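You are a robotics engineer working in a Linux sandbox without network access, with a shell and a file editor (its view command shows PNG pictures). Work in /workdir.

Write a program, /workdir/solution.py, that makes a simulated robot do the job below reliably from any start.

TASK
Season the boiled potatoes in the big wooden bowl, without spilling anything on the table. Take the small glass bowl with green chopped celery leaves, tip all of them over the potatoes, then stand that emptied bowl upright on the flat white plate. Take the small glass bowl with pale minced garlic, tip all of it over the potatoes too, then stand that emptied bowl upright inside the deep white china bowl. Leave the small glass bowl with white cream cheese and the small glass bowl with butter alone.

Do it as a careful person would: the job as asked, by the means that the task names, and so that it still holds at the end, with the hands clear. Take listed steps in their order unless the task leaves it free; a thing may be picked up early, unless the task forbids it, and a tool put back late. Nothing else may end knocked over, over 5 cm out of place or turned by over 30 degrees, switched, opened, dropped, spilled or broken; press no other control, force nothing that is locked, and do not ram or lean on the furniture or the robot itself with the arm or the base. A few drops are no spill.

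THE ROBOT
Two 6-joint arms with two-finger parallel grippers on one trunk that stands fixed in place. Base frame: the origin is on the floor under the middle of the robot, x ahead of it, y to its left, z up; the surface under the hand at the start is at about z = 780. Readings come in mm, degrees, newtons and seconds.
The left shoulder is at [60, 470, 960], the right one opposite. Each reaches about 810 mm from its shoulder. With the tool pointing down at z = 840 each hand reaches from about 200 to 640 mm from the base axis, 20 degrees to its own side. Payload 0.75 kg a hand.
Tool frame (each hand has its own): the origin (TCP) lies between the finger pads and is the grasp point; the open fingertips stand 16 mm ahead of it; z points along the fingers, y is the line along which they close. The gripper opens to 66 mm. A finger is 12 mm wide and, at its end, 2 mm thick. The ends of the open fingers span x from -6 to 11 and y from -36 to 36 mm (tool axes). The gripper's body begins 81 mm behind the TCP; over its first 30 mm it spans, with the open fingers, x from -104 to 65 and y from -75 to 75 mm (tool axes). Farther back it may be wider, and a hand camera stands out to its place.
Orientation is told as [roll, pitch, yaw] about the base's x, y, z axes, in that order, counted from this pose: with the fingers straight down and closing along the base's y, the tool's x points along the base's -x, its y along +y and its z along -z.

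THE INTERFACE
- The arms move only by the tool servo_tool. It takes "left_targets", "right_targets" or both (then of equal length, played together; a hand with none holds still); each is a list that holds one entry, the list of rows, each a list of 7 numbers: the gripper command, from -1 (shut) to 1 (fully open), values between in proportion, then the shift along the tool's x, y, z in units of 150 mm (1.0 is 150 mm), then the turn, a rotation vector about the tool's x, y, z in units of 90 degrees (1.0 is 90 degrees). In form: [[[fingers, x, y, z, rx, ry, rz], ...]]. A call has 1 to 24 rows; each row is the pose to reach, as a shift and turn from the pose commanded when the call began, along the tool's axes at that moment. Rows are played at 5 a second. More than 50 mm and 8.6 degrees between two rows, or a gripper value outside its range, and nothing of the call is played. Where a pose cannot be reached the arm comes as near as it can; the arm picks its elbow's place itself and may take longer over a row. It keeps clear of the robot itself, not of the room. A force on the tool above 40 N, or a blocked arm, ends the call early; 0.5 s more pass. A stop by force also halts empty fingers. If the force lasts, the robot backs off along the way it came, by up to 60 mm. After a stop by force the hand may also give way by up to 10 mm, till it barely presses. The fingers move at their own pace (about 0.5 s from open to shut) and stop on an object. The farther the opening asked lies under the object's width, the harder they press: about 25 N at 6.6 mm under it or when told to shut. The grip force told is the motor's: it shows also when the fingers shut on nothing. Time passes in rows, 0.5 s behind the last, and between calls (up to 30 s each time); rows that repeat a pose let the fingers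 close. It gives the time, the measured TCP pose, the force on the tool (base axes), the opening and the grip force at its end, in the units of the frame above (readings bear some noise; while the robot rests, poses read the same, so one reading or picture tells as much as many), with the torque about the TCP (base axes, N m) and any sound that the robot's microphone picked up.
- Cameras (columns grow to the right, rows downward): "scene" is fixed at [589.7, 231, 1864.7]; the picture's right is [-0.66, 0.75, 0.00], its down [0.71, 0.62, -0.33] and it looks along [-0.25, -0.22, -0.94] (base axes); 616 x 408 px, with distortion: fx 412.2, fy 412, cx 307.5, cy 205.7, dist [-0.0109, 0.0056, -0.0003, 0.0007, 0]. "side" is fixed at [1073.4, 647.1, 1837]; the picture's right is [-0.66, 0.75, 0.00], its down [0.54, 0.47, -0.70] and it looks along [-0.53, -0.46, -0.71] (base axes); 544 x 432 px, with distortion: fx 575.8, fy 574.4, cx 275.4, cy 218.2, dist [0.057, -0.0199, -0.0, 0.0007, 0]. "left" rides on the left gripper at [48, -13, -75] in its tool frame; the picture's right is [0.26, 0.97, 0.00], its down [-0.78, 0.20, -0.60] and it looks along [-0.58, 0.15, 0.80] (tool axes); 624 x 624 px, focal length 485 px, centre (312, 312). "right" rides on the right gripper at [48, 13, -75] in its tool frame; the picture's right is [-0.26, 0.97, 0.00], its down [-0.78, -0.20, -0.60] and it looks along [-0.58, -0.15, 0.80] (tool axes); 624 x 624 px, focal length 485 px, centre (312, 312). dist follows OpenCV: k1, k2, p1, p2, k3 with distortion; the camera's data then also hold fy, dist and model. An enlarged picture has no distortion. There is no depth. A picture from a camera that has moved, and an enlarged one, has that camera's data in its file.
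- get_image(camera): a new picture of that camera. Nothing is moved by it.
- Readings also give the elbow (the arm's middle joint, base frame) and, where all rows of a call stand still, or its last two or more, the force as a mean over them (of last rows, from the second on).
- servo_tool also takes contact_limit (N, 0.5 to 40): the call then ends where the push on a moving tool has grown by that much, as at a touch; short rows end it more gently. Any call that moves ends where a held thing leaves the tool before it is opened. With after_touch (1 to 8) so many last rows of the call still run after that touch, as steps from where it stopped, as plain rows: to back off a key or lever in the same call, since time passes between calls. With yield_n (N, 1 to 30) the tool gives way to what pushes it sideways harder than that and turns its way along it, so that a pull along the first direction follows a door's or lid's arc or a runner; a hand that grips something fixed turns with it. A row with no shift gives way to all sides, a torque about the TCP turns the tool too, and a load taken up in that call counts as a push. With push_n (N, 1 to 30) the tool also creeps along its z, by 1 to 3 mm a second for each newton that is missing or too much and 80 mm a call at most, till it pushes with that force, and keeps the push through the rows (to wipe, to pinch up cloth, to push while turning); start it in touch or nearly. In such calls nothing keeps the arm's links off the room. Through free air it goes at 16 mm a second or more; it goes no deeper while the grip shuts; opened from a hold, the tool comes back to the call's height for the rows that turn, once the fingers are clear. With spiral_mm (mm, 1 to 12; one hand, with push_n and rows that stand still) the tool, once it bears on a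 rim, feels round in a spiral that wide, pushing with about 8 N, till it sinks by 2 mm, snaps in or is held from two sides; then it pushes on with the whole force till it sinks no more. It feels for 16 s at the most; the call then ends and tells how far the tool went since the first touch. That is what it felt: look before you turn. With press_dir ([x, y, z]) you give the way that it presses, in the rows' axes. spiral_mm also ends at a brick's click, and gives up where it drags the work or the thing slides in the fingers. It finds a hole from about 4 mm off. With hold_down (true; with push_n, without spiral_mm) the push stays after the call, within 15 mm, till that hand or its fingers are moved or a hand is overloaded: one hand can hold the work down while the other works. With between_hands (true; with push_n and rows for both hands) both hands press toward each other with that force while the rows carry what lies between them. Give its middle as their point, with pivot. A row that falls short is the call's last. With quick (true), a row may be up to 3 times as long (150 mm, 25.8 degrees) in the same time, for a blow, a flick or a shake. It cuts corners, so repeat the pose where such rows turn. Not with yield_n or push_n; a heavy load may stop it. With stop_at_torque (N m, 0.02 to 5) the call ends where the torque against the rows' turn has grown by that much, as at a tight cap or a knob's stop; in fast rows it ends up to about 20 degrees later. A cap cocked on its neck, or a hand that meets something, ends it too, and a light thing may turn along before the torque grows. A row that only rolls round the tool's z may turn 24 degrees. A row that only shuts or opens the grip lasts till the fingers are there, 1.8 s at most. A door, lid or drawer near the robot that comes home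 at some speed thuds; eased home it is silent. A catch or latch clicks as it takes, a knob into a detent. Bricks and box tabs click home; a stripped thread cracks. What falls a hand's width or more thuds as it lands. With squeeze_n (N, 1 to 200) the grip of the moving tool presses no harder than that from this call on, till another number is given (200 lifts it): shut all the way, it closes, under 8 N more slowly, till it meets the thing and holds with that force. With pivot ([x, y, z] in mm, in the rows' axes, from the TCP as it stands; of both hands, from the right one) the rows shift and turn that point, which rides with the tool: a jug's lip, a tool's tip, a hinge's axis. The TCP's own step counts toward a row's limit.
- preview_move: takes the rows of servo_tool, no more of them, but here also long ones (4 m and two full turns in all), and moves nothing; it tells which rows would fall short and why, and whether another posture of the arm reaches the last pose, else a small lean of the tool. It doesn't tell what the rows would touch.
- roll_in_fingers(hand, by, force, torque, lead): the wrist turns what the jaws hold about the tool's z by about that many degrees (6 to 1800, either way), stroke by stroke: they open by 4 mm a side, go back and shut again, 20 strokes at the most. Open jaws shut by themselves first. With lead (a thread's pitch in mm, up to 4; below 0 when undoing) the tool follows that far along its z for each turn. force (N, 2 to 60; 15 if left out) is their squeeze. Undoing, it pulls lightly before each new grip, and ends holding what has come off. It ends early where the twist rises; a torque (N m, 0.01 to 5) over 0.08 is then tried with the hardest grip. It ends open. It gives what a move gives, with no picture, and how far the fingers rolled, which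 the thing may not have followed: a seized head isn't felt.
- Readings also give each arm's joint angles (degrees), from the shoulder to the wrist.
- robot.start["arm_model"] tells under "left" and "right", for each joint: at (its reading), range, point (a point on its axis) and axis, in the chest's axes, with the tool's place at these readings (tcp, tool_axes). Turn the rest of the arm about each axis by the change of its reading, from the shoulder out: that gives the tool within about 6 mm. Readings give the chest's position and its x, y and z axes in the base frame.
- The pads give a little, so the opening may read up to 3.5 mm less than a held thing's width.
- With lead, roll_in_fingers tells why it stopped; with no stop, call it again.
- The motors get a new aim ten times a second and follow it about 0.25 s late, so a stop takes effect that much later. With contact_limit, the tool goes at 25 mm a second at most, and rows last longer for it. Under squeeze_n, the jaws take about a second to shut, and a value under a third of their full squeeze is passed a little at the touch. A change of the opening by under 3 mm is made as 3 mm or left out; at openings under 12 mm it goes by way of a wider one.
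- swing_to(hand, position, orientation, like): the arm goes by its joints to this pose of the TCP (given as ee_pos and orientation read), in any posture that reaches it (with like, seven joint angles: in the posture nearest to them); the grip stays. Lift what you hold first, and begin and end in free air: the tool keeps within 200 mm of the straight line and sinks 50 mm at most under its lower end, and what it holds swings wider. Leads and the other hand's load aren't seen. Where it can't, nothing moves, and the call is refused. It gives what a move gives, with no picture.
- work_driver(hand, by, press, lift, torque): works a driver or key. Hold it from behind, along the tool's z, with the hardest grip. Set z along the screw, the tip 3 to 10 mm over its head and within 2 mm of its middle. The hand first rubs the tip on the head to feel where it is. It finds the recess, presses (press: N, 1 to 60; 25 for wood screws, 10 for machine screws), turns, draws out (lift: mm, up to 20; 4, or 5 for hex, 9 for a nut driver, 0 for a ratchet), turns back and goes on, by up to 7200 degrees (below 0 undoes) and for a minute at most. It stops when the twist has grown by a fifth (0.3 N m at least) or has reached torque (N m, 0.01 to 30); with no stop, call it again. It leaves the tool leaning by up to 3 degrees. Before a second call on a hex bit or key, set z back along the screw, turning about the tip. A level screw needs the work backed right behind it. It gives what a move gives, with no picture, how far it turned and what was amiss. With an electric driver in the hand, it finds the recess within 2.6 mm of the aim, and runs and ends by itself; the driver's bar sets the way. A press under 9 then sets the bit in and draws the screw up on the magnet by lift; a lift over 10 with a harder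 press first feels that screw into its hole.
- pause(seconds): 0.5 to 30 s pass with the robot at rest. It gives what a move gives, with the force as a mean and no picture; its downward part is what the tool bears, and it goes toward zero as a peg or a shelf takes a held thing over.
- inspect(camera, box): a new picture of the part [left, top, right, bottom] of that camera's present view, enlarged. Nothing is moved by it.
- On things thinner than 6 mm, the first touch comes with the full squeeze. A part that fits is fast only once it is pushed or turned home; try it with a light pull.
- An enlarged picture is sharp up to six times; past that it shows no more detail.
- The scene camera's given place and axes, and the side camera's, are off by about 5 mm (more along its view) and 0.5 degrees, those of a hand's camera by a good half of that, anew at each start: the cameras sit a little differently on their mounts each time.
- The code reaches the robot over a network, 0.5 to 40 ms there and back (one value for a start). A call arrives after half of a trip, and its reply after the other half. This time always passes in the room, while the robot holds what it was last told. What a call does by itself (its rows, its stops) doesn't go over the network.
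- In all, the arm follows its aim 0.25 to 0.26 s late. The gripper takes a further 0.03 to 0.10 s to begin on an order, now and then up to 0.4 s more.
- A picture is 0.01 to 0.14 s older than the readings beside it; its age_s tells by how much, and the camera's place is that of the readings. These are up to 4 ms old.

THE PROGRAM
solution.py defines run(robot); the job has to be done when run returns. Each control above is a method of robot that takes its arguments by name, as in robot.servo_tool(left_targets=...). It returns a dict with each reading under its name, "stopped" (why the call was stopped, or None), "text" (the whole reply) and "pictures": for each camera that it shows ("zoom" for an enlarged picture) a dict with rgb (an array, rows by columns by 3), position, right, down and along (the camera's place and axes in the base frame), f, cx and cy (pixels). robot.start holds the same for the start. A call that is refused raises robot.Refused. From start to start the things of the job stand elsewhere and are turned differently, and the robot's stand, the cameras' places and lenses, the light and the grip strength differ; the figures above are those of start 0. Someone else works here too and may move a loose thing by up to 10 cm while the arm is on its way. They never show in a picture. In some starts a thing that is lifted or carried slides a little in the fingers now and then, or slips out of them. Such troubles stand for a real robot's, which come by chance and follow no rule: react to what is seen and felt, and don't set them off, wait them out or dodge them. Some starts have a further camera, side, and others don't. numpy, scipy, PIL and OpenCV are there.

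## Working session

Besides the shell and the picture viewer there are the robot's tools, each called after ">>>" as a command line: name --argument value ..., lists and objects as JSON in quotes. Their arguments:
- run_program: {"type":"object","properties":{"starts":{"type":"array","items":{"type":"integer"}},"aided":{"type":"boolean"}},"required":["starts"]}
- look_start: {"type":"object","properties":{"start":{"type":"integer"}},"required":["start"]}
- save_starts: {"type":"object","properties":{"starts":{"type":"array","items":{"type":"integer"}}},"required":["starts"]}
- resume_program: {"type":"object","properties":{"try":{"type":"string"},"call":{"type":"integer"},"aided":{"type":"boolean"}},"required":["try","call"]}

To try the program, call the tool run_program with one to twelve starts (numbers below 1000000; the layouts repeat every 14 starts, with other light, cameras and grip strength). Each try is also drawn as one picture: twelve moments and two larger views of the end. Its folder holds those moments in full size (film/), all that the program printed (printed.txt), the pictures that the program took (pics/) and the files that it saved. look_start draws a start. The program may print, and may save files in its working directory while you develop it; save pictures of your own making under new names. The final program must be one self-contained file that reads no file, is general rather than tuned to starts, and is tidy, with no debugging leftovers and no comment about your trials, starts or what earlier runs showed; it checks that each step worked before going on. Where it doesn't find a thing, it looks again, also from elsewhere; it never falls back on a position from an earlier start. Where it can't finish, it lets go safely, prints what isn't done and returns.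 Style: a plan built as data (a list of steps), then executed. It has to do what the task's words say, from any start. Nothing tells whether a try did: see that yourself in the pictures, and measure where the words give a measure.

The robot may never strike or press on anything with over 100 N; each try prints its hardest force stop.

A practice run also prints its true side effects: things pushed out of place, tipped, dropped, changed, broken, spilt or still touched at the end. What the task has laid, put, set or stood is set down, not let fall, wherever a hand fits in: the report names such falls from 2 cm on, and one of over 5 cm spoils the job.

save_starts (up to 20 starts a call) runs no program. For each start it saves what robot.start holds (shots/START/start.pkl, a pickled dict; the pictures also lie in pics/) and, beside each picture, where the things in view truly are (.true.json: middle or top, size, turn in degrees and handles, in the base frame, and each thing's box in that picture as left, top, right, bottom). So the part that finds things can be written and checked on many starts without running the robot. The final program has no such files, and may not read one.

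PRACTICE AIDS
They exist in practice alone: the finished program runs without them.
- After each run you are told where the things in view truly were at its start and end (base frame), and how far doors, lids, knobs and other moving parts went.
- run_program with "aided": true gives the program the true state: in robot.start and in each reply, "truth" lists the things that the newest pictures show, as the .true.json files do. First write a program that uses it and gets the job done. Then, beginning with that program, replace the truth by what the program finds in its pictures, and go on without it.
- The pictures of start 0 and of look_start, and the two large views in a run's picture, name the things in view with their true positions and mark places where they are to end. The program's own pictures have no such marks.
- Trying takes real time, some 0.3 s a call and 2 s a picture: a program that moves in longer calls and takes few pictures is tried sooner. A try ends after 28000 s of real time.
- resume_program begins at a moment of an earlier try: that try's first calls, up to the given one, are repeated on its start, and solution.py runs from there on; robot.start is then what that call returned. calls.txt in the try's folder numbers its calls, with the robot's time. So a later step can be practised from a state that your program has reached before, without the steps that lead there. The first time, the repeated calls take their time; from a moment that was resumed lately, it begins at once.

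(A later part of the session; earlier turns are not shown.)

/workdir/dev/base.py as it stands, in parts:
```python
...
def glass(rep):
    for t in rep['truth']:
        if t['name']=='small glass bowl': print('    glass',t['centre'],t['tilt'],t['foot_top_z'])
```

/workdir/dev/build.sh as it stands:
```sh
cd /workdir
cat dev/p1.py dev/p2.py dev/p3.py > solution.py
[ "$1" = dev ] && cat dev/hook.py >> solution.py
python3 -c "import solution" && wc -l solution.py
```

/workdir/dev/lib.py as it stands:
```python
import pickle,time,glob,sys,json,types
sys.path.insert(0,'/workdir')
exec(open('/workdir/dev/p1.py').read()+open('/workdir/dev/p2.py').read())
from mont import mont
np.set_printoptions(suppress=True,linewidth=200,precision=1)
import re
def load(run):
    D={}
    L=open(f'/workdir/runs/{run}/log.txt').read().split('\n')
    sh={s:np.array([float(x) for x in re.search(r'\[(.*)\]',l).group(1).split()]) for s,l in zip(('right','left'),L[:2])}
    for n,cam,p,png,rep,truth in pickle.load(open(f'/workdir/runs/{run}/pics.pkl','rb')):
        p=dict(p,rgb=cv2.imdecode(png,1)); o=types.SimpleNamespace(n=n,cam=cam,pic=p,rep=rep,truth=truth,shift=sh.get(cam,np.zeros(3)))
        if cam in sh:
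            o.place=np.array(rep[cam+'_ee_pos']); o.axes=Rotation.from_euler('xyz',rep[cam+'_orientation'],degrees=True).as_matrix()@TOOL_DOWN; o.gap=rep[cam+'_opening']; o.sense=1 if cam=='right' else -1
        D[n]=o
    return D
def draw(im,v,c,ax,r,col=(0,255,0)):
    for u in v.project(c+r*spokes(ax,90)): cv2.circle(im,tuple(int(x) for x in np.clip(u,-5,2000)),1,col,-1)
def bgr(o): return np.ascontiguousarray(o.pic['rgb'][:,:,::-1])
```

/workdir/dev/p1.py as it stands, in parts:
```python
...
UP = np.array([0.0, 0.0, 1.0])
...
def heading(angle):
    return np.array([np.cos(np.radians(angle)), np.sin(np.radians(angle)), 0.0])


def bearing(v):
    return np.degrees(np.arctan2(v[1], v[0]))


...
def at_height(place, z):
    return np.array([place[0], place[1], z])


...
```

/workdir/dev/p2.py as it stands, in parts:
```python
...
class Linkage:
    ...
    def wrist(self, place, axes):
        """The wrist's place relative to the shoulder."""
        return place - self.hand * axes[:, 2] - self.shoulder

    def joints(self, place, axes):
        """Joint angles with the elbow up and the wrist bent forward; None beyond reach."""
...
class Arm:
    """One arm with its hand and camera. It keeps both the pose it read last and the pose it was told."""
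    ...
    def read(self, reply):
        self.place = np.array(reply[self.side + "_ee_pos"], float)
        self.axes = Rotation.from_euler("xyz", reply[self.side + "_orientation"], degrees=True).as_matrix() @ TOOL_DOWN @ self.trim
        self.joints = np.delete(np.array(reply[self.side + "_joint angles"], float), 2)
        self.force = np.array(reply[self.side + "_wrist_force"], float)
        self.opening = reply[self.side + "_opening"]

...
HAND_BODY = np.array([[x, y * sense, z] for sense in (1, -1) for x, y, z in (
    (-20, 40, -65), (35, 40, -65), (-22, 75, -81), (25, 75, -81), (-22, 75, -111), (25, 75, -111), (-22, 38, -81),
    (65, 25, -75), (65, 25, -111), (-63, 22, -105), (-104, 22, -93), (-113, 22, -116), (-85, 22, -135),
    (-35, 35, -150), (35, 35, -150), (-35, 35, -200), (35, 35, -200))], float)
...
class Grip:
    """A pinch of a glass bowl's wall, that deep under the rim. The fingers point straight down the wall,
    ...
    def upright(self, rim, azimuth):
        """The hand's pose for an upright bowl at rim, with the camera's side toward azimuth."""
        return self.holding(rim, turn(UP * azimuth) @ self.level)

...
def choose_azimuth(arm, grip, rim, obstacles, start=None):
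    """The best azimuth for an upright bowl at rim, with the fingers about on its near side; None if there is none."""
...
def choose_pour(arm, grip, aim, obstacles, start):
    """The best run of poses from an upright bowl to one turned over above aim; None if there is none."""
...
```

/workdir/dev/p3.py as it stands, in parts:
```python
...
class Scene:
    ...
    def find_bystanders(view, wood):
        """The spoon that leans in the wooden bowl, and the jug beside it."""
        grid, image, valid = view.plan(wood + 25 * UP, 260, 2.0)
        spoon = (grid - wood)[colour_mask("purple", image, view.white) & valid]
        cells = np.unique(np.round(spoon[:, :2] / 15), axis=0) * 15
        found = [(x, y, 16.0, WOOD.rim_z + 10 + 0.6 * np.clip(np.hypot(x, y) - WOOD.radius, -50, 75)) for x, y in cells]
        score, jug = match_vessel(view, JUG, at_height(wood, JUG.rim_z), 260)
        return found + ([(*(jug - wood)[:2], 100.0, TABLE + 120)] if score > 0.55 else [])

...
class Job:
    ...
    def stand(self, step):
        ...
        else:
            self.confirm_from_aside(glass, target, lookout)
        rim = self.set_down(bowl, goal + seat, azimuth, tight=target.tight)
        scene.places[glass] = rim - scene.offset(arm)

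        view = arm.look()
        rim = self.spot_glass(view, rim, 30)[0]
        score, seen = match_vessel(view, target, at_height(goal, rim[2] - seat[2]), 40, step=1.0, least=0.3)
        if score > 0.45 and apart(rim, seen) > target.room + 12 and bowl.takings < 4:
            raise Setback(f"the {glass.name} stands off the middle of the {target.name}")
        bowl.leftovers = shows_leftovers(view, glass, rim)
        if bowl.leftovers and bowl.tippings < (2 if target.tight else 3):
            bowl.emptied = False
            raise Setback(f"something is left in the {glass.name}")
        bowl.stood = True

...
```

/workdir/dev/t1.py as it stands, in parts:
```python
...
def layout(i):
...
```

```bash
cd /workdir && cat > dev/fin2.py <<'E'
import re,sys,glob,numpy as np
out=[]
V=lambda s:np.array([float(x) for x in s.split()])
for f in sorted(glob.glob('/workdir/runs/0[1-9]*/log.txt')):
    run=f.split('/')[-2]
    if run[:3]<'016': continue
    L=open(f).read().split('\n')
    for i,l in enumerate(L):
        if 'shows_leftovers' in l and 'china' in L[i-1] and 'fit_glass' in L[i-2] and 'servi' in L[i-4]:
            m=re.search(r'\] (-?\d\.\d\d) \[([^\]]*)\]',L[i-1]); seen=V(m.group(2)); rim=V(re.search(r'\[([^\]]*)\]',L[i-2]).group(1)); ax=V(re.search(r'ax\[([^\]]*)\]',L[i-2]).group(1))
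            G=[(np.array(eval(a)),int(b)) for a,b in re.findall(r'glass(\[[^\]]*\])/(\d+)',L[i-4])]
            c=np.array(eval(re.search(r'servi(\[[^\]]*\])',L[i-4]).group(1)))
            g,t=min(G,key=lambda x:np.linalg.norm(x[0]-c))
            out.append((round(float(np.linalg.norm((rim-seen)[:2]))),round(float(np.linalg.norm((g-c)[:2]))),t,round(float(np.hypot(*ax))),float(m.group(1)),run))
print(len(out)); [print(o) for o in sorted(out)[::-1][:14]]
E
python3 dev/fin2.py
```

```text
84
(13, 14, 9, 8, 0.62, '017_start35')
(13, 9, 0, 4, 0.7, '064_start64')
(13, 9, 0, 4, 0.69, '062_start50')
(12, 12, 5, 4, 0.66, '077_start91')
(12, 9, 0, 4, 0.68, '037_start22')
(12, 9, 0, 4, 0.67, '077_start92')
(10, 10, 1, 1, 0.75, '066_start77')
(10, 10, 1, 1, 0.66, '064_start64')
(10, 9, 1, 1, 0.77, '026_start28')
(10, 9, 0, 1, 0.74, '035_start0')
(10, 9, 0, 1, 0.73, '026_start25')
(10, 9, 0, 1, 0.68, '077_start95')
(10, 8, 0, 2, 0.68, '064_start62')
(10, 8, 0, 0, 0.68, '065_start67')
```

```bash
cd /workdir && sed -i 's/target.room + 12 and/target.room + 9 and/' dev/p3.py && cat dev/stray.py && python3 dev/stray.py $(ls runs | grep ^077)
```

```text
exec(open('/workdir/dev/lib.py').read())
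def pic(f):
    j=json.load(open(f[:-4]+'.json')); j['rgb']=cv2.imread(f)[:,:,::-1]
    return j
ims=[]
for run in sys.argv[1:]:
    F=sorted(glob.glob(f'/workdir/runs/{run}/pics/*_scene.png')); a,b=View(pic(F[1])),View(pic(F[-1]))
    sc,w=match_vessel(b,WOOD,np.array([480,20,WOOD.rim_z]),520)
    c=at_height(w,TABLE)+[-20,20,0]
    A,B=[v.plan(c,400,1.4)[1][130:-110].transpose(1,0,2)[::1] if 0 else v.plan(c,400,1.4)[1][:,110:-110] for v in (a,b)]
    A=A*B.mean((0,1))/A.mean((0,1))
    d=np.abs(cv2.GaussianBlur(np.sqrt(A+5)-np.sqrt(B+5),(0,0),1.5)-cv2.GaussianBlur(np.sqrt(A+5)-np.sqrt(B+5),(0,0),8)).max(-1)
    im=(255*(B/255.)**0.8).astype(np.uint8)[:,:,::-1].copy()
    e=cv2.dilate((d>0.55).astype(np.uint8),np.ones((9,9),np.uint8)); cs,_=cv2.findContours(e,cv2.RETR_EXTERNAL,cv2.CHAIN_APPROX_SIMPLE); cv2.drawContours(im,cs,-1,(255,0,255),1)
    cv2.putText(im,run[9:],(5,18),0,0.6,(0,0,255),2); ims.append(im)
cv2.imwrite('/workdir/tmp/a.png',mont(ims,6))
```

View /workdir/tmp/a.png

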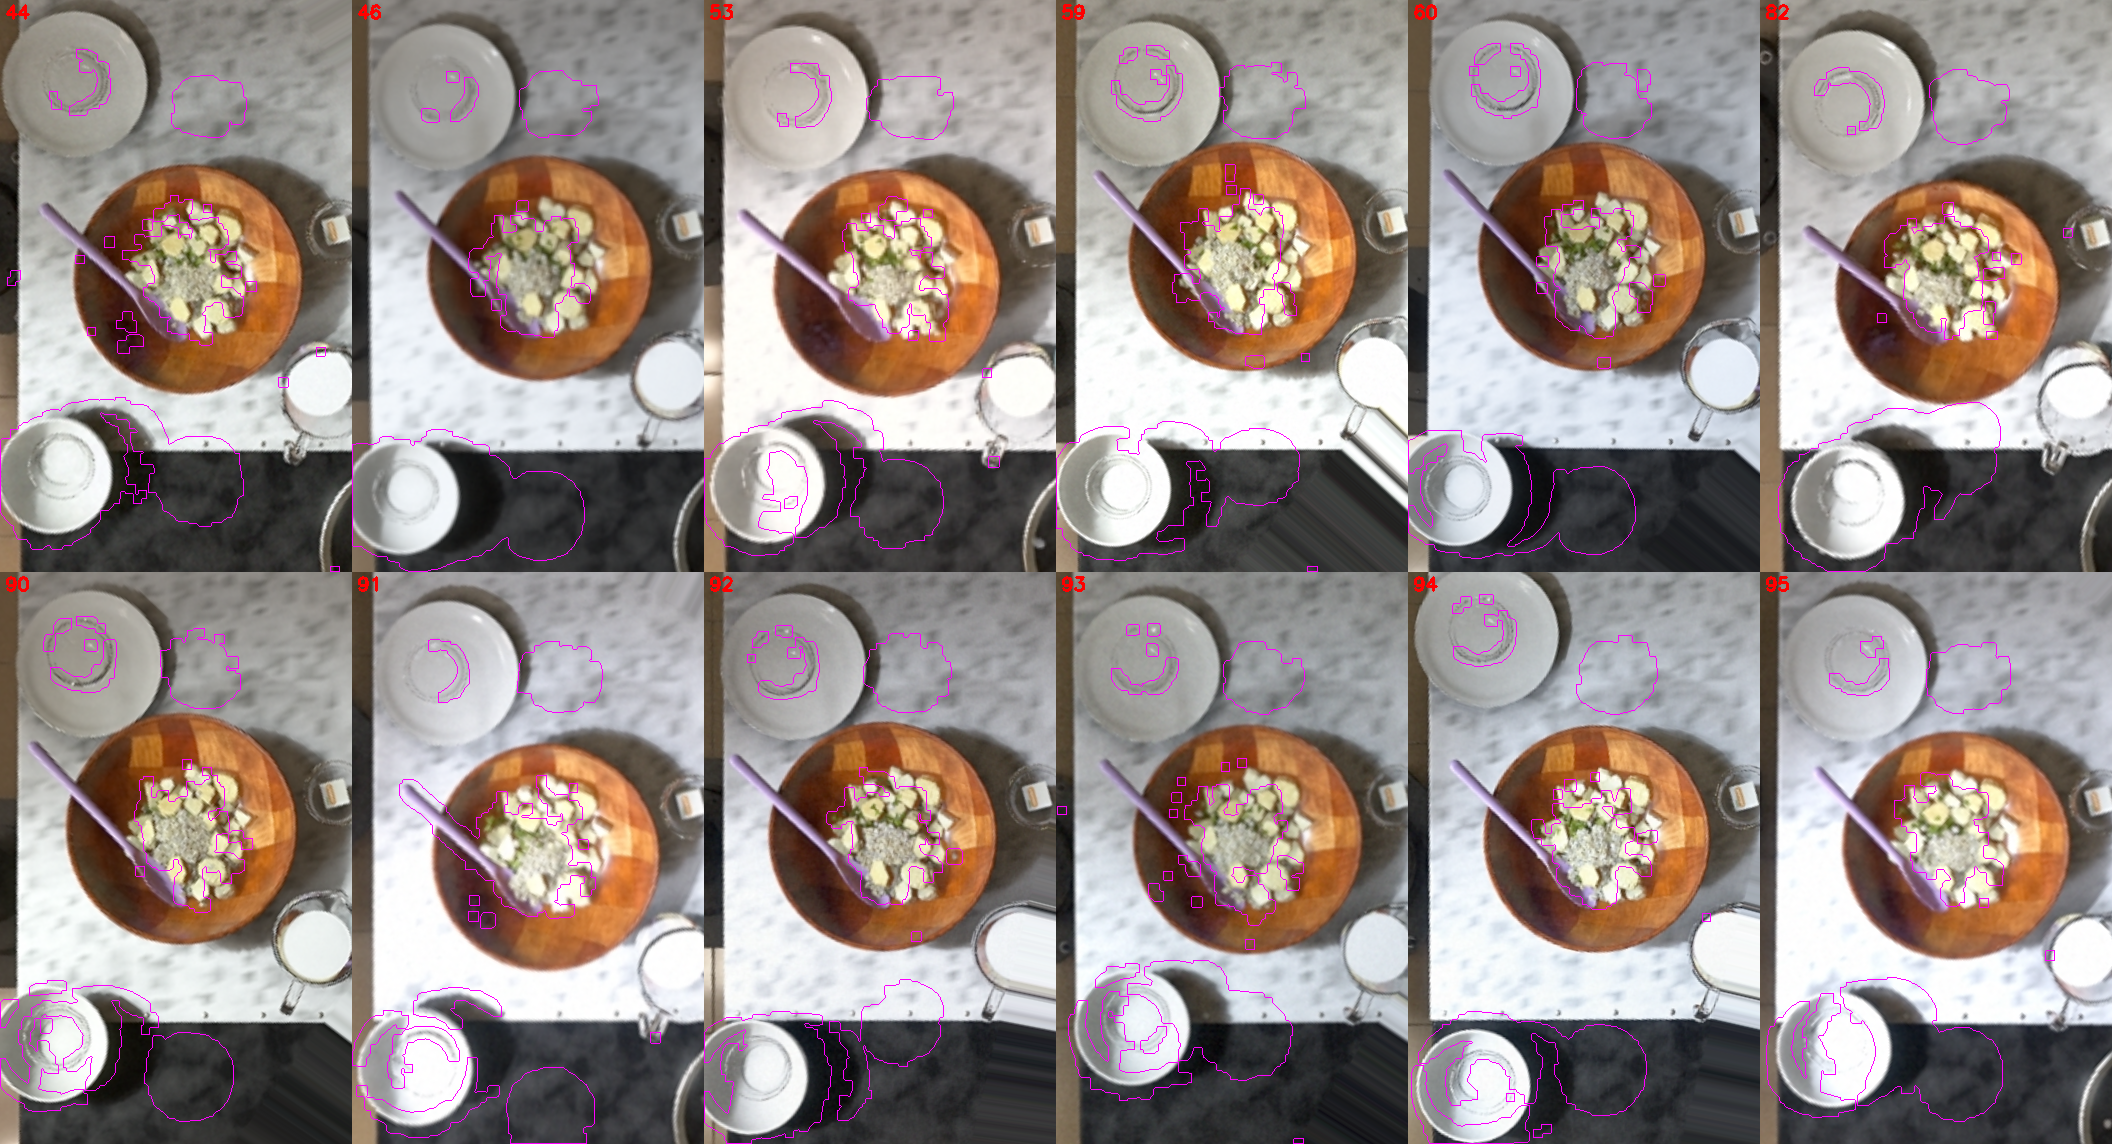

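```bash
cd /workdir && cat > dev/spoon.py <<'E'
import pickle,sys,numpy as np
for run in sys.argv[1:]:
    last=None;o=[]
    for n,cam,p,png,rep,truth in pickle.load(open(f'/workdir/runs/{run}/pics.pkl','rb')):
        for t in truth or []:
            if t['name']=='serving spoon':
                k=(t['centre'],t.get('turn'),t['tilt'])
                if k!=last: o.append((n,k)); last=k
    print(run,o)
E
python3 dev/spoon.py $(ls runs | grep ^077); sed -n 1,200p runs/077_start91/log.txt | grep -n "tip\|n57\|n43\|n9 \|n5[0-9]\|n4[0-9]" | cut -c1-200
```

```text
077_start44 [(23, ([434.0, -4.0, 845.0], None, 41)), (77, ([435.0, -4.0, 845.0], None, 41))]
077_start46 [(23, ([384.0, -4.0, 845.0], None, 41)), (77, ([385.0, -4.0, 845.0], None, 41))]
077_start53 [(24, ([484.0, 46.0, 845.0], None, 41))]
077_start59 [(23, ([434.0, -4.0, 845.0], None, 41)), (115, ([435.0, -4.0, 845.0], None, 41))]
077_start60 [(23, ([384.0, -4.0, 845.0], None, 41))]
077_start82 [(23, ([434.0, -4.0, 845.0], None, 41)), (78, ([435.0, -4.0, 845.0], None, 41))]
077_start90 [(25, ([434.0, 46.0, 845.0], None, 41)), (79, ([435.0, 46.0, 845.0], None, 41))]
077_start91 [(24, ([484.0, -4.0, 845.0], None, 41)), (33, ([485.0, -4.0, 845.0], None, 40))]
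077_start92 [(24, ([484.0, 46.0, 845.0], None, 41))]
077_start93 [(23, ([434.0, -4.0, 845.0], None, 41))]
077_start94 [(24, ([484.0, -4.0, 845.0], None, 41))]
077_start95 [(24, ([484.0, 46.0, 845.0], None, 41)), (78, ([485.0, 46.0, 845.0], None, 41))]
39:== tip tip the celery over the potatoes
45:  #28 r n57 [ 568.6  -43.1 1012.9] lag [-1.5  0.2 -0.4] [ 0.   0.5 -0.3] F [-18.7 -10.8   6. ] gap 2.5 q [ 30.  56.  69. 145.  77. -55.] res 2.3 t 51
46:  #29 r n9 [ 570.4  -42.5 1012.4] lag [ 0.3  0.8 -0.9] [-0.2  0.9 -0.1] F [-10.3  -5.3   4.7] gap 2.5 q [ 30.  56.  69. 144.  77. -54.] res 1.5 t 53
47:  #31 r n42 [494.9 -96.  932.3] lag [ -1.5  -0.5 -20.6] [-1.1  1.9 -0.1] F [-2.5 -1.5 -7.9] gap 2.5 q [  35.   41.   54.   16.   77. -134.] res -13.6 t 63
102:== tip tip the garlic over the potatoes
108:  #72 l n57 [ 565.4   40.  1011.1] lag [-0.3 -2.   0.5] [0.  0.5 0.4] F [-16.7   9.4   6.2] gap 2.5 q [ 30.  59.  64. 142.  80. -54.] res 2.8 t 126
109:  #73 l n9 [ 566.    40.3 1009.5] lag [ 0.3 -1.7 -1.1] [ 0.1  0.8 -0.1] F [-10.4   5.5   5.2] gap 2.5 q [ 30.  59.  64. 141.  80. -53.] res 1.6 t 128
110:  #75 l n43 [494.9  91.9 929.3] lag [ -0.4  -0.8 -20.2] [1.  1.7 0.2] F [ 20.6 -17.1  -1.1] gap 2.5 q [  37.   40.   55.   11.   74. -132.] res -10.5 t 138
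```

```bash
cd /workdir && ls runs/077_start91/film; cat > dev/t11.py <<'E'
src=open('/workdir/dev/t1.py').read().split("if __name__")[0]
exec(src)
pp=pour_poses; info={}
def pour_poses(*a):
    r=pp(*a); info[id(r[0])]=(round(a[0].sense*(a[3]-bearing(a[2]-a[0].linkage.shoulder))),a[4],a[5],round(r[1]),r[0]); return r
def seg(P,a,b):
    t=np.clip((P-a)@(b-a)/((b-a)@(b-a)),0,1); return np.linalg.norm(P-a-t[:,None]*(b-a),axis=1).min()
from scipy.spatial import ConvexHull
for i in (0,1,5,6,7,8):
    rb,w,G,pl,ch,OB=layout(i); ob=list(OB.values())
    s0=np.array([w[0]-50,w[1]+45,828.]); s1=np.array([w[0]-181,w[1]-92,905.]); SP=np.linspace(s0,s1,40)
    a=Arm(rb,'right'); gr=Grip(a.sense); rim=at_height(G[0],821)
    az=choose_azimuth(a,gr,rim,ob); st=gr.upright(rim,az)
    P=choose_pour(a,gr,w,ob,st); o=[]
    H=ConvexHull(HAND_BODY).equations
    for p in P[12:]:
        q=a.linkage.joints(*p); L=a.linkage
        lean=np.radians(q[1]+L.crank); el=L.shoulder+L.upper*(heading(q[0])*np.sin(lean)+UP*np.cos(lean)); wr=L.wrist(*p)+L.shoulder
        loc=(SP-p[0])@p[1]
        o.append('%.0f/%.0f'%(seg(SP,el,wr),(loc@H[:,:3].T+H[:,3]).max(1).min()))
    print(i,info[id(P)][:4],' '.join(o))
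E
python3 dev/t11.py
```

```text
00_0s.png
01_11s.png
02_28s.png
03_43s.png
04_66s.png
05_86s.png
06_89s.png
07_106s.png
08_123s.png
09_149s.png
10_164s.png
11_165s.png
0 (44, 175, -55, 6) 226/93 221/93 215/91 210/87 206/86 202/82 200/81 198/80 199/84 200/91 199/96 194/97 187/97 179/88 171/81 162/76 152/72 143/72 134/70 126/64 118/61
1 (44, 175, -55, 0) 234/98 230/96 223/92 218/89 214/85 210/83 209/83 208/82 210/86 211/94 210/100 206/103 199/103 191/93 182/86 173/80 163/77 154/77 145/77 136/71 128/67
5 (44, 175, -55, 10) 232/92 228/93 224/92 221/89 219/87 216/85 216/84 216/83 217/88 219/96 218/103 214/108 207/108 200/99 191/91 182/85 173/81 164/82 154/81 145/77 137/73
6 (36, 125, 55, 0) 176/67 164/59 151/55 139/51 131/45 123/38 123/39 123/40 123/41 121/42 119/42 114/44 109/53 118/58 128/65 138/64 148/68 158/72 168/78 177/85 184/95
7 (36, 125, 55, 0) 171/65 158/61 143/57 129/52 118/43 111/38 109/39 107/40 105/38 102/36 99/33 95/32 90/38 99/45 108/52 118/55 128/58 138/63 148/67 157/75 165/83
8 (36, 125, 55, 30) 169/55 157/52 144/50 133/50 124/44 117/38 116/39 115/40 114/40 112/39 109/38 105/38 100/46 108/52 118/58 128/59 138/63 148/67 157/70 166/75 173/81
```

View /workdir/runs/077_start91/film.png

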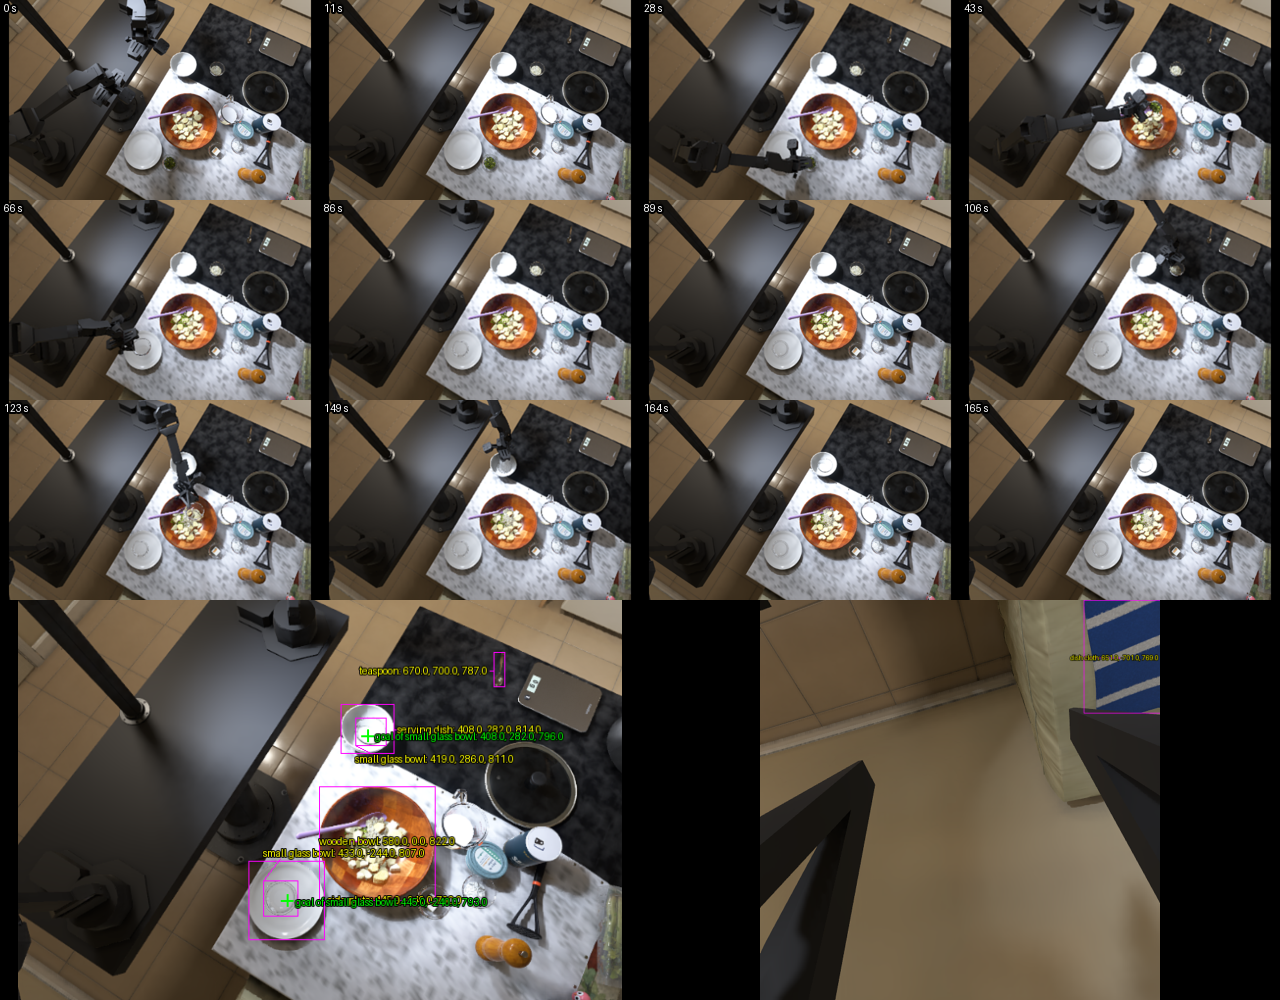

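```bash
cd /workdir && cat > dev/spoon2.py <<'E'
import pickle,sys,numpy as np,glob
n=0
for f in sorted(glob.glob('/workdir/runs/0*/pics.pkl')):
    run=f.split('/')[-2]
    if run[:3]<'016' or '== check' not in open(f[:-8]+'log.txt').read(): continue
    S=[];W=[]
    for k,cam,p,png,rep,truth in pickle.load(open(f,'rb')):
        for t in truth or []:
            if t['name']=='serving spoon': S.append([*t['centre'],t['tilt']])
            if t['name']=='wooden bowl': W.append(t['centre'])
    if not S: continue
    n+=1; d=np.ptp(S,axis=0); w=np.ptp(W,axis=0)
    if d[:3].max()>1 or d[3]>0 or w.max()>0: print(run,int(run.split('start')[1])%14,d,w)
print(n)
E
python3 dev/spoon2.py; grep -n "PIC\|n57\|n42" runs/077_start91/log.txt | sed -n 7,12p | cut -c1-150; grep "fit_glass" runs/077_start91/log.txt | head -3
```

```text
077_start91 7 [1. 0. 0. 1.] [0. 0. 0.]
65
29:  #15 PIC get_image right glass[600,-230,801]/0 woode[580,0,822]/0 plate[445,-240,790]/0 glass[588,363,801]/0 servi[407,279,814]/0
38:  #22 PIC get_image right glass[601,-227,802]/5 woode[580,0,822]/0 plate[445,-240,790]/0 glass[588,363,801]/0 servi[407,279,814]/0
41:  #24 PIC get_image right glass[510,-57,940]/3 woode[580,0,822]/0 plate[445,-240,790]/0 glass[588,363,801]/0 servi[407,279,814]/0
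43:  #25 PIC get_image scene glass[510,-57,940]/3 woode[580,0,822]/0 plate[445,-240,790]/0 glass[588,363,801]/0 servi[407,279,814]/0
45:  #28 r n57 [ 568.6  -43.1 1012.9] lag [-1.5  0.2 -0.4] [ 0.   0.5 -0.3] F [-18.7 -10.8   6. ] gap 2.5 q [ 30.  56.  69. 145.  77. -55.] res 2.3 t 
47:  #31 r n42 [494.9 -96.  932.3] lag [ -1.5  -0.5 -20.6] [-1.1  1.9 -0.1] F [-2.5 -1.5 -7.9] gap 2.5 q [  35.   41.   54.   16.   77. -134.] res -13
    fit_glass  0.76 [ 595.4 -223.4  822.7] ax[ 1.2 -4. ]
    fit_glass  0.57 [ 599.4 -233.1  821.4] ax[-1.2 -1.1]
    fit_glass  0.42 [ 599.1 -232.6  821.1] ax[ 0.7 -0.6]
```

```bash
cd /workdir && sed -i 's/WOOD.rim_z + 10 + 0.6/WOOD.rim_z + 20 + 0.6/' dev/p3.py && sh dev/build.sh && cp solution.py dev/final_078.py && python3 -m pyflakes solution.py 2>/dev/null; grep -n "def pour_poses" -A22 solution.py | head -50
```

```text
1129 solution.py
665:def pour_poses(arm, grip, aim, azimuth, spin, roll, obstacles):
666-    """Poses that turn the bowl over with its lip above aim, and how far the stream falls short of aim.
667-    The fingers come to point toward azimuth, and the bowl spins under them, so that nothing runs past them.
668-    At last the upturned bowl rolls about its axis, so that what has caught on its lip comes off."""
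669-    course = [(tilt, spin * (1 - np.exp(-tilt / 38))) for tilt in FULL_TILT * np.linspace(0, 1, 25) ** 1.3]
670-    course += [(FULL_TILT, course[-1][1] + rolled) for rolled in np.linspace(0, roll, 9)[1:]]
671-    poses, shortfall = [], 0.0
672-    for tilt, spun in course:
673-        axes = turn(heading(azimuth - 90) * tilt) @ turn(UP * (azimuth - arm.sense * (90 + spun))) @ grip.level
674-        axis = axes @ grip.axis
675-        slope = np.hypot(*axis[:2])
676-        hang = max(GLASS_RADIUS * slope, GLASS_HEIGHT * axis[2] + (GLASS_FOOT + 6) * slope)
677-        rim = aim + UP * (LIP + hang + 1.5 * SAG * max(axis[2], 0)) - FLAT * axis * (10 + GLASS_RADIUS * axis[2])
678-        place = rim - axes @ grip.centre
679-        for _ in range(3):
680-            place = place + UP * max(0.0, 25 - hand_clearance(place, axes, obstacles))
681-        wrist = arm.linkage.wrist(place, axes)
682-        reach = np.sqrt(max((arm.linkage.upper + arm.linkage.fore - 45) ** 2 - wrist[2] ** 2, 0))
683-        short = max(0.0, np.hypot(*wrist[:2]) - reach)
684-        poses.append((place - short * unit(FLAT * wrist), axes))
685-        shortfall = max(shortfall, short - 1.5 * max(0.0, 65 - tilt))
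686-    return poses, shortfall
687-
```

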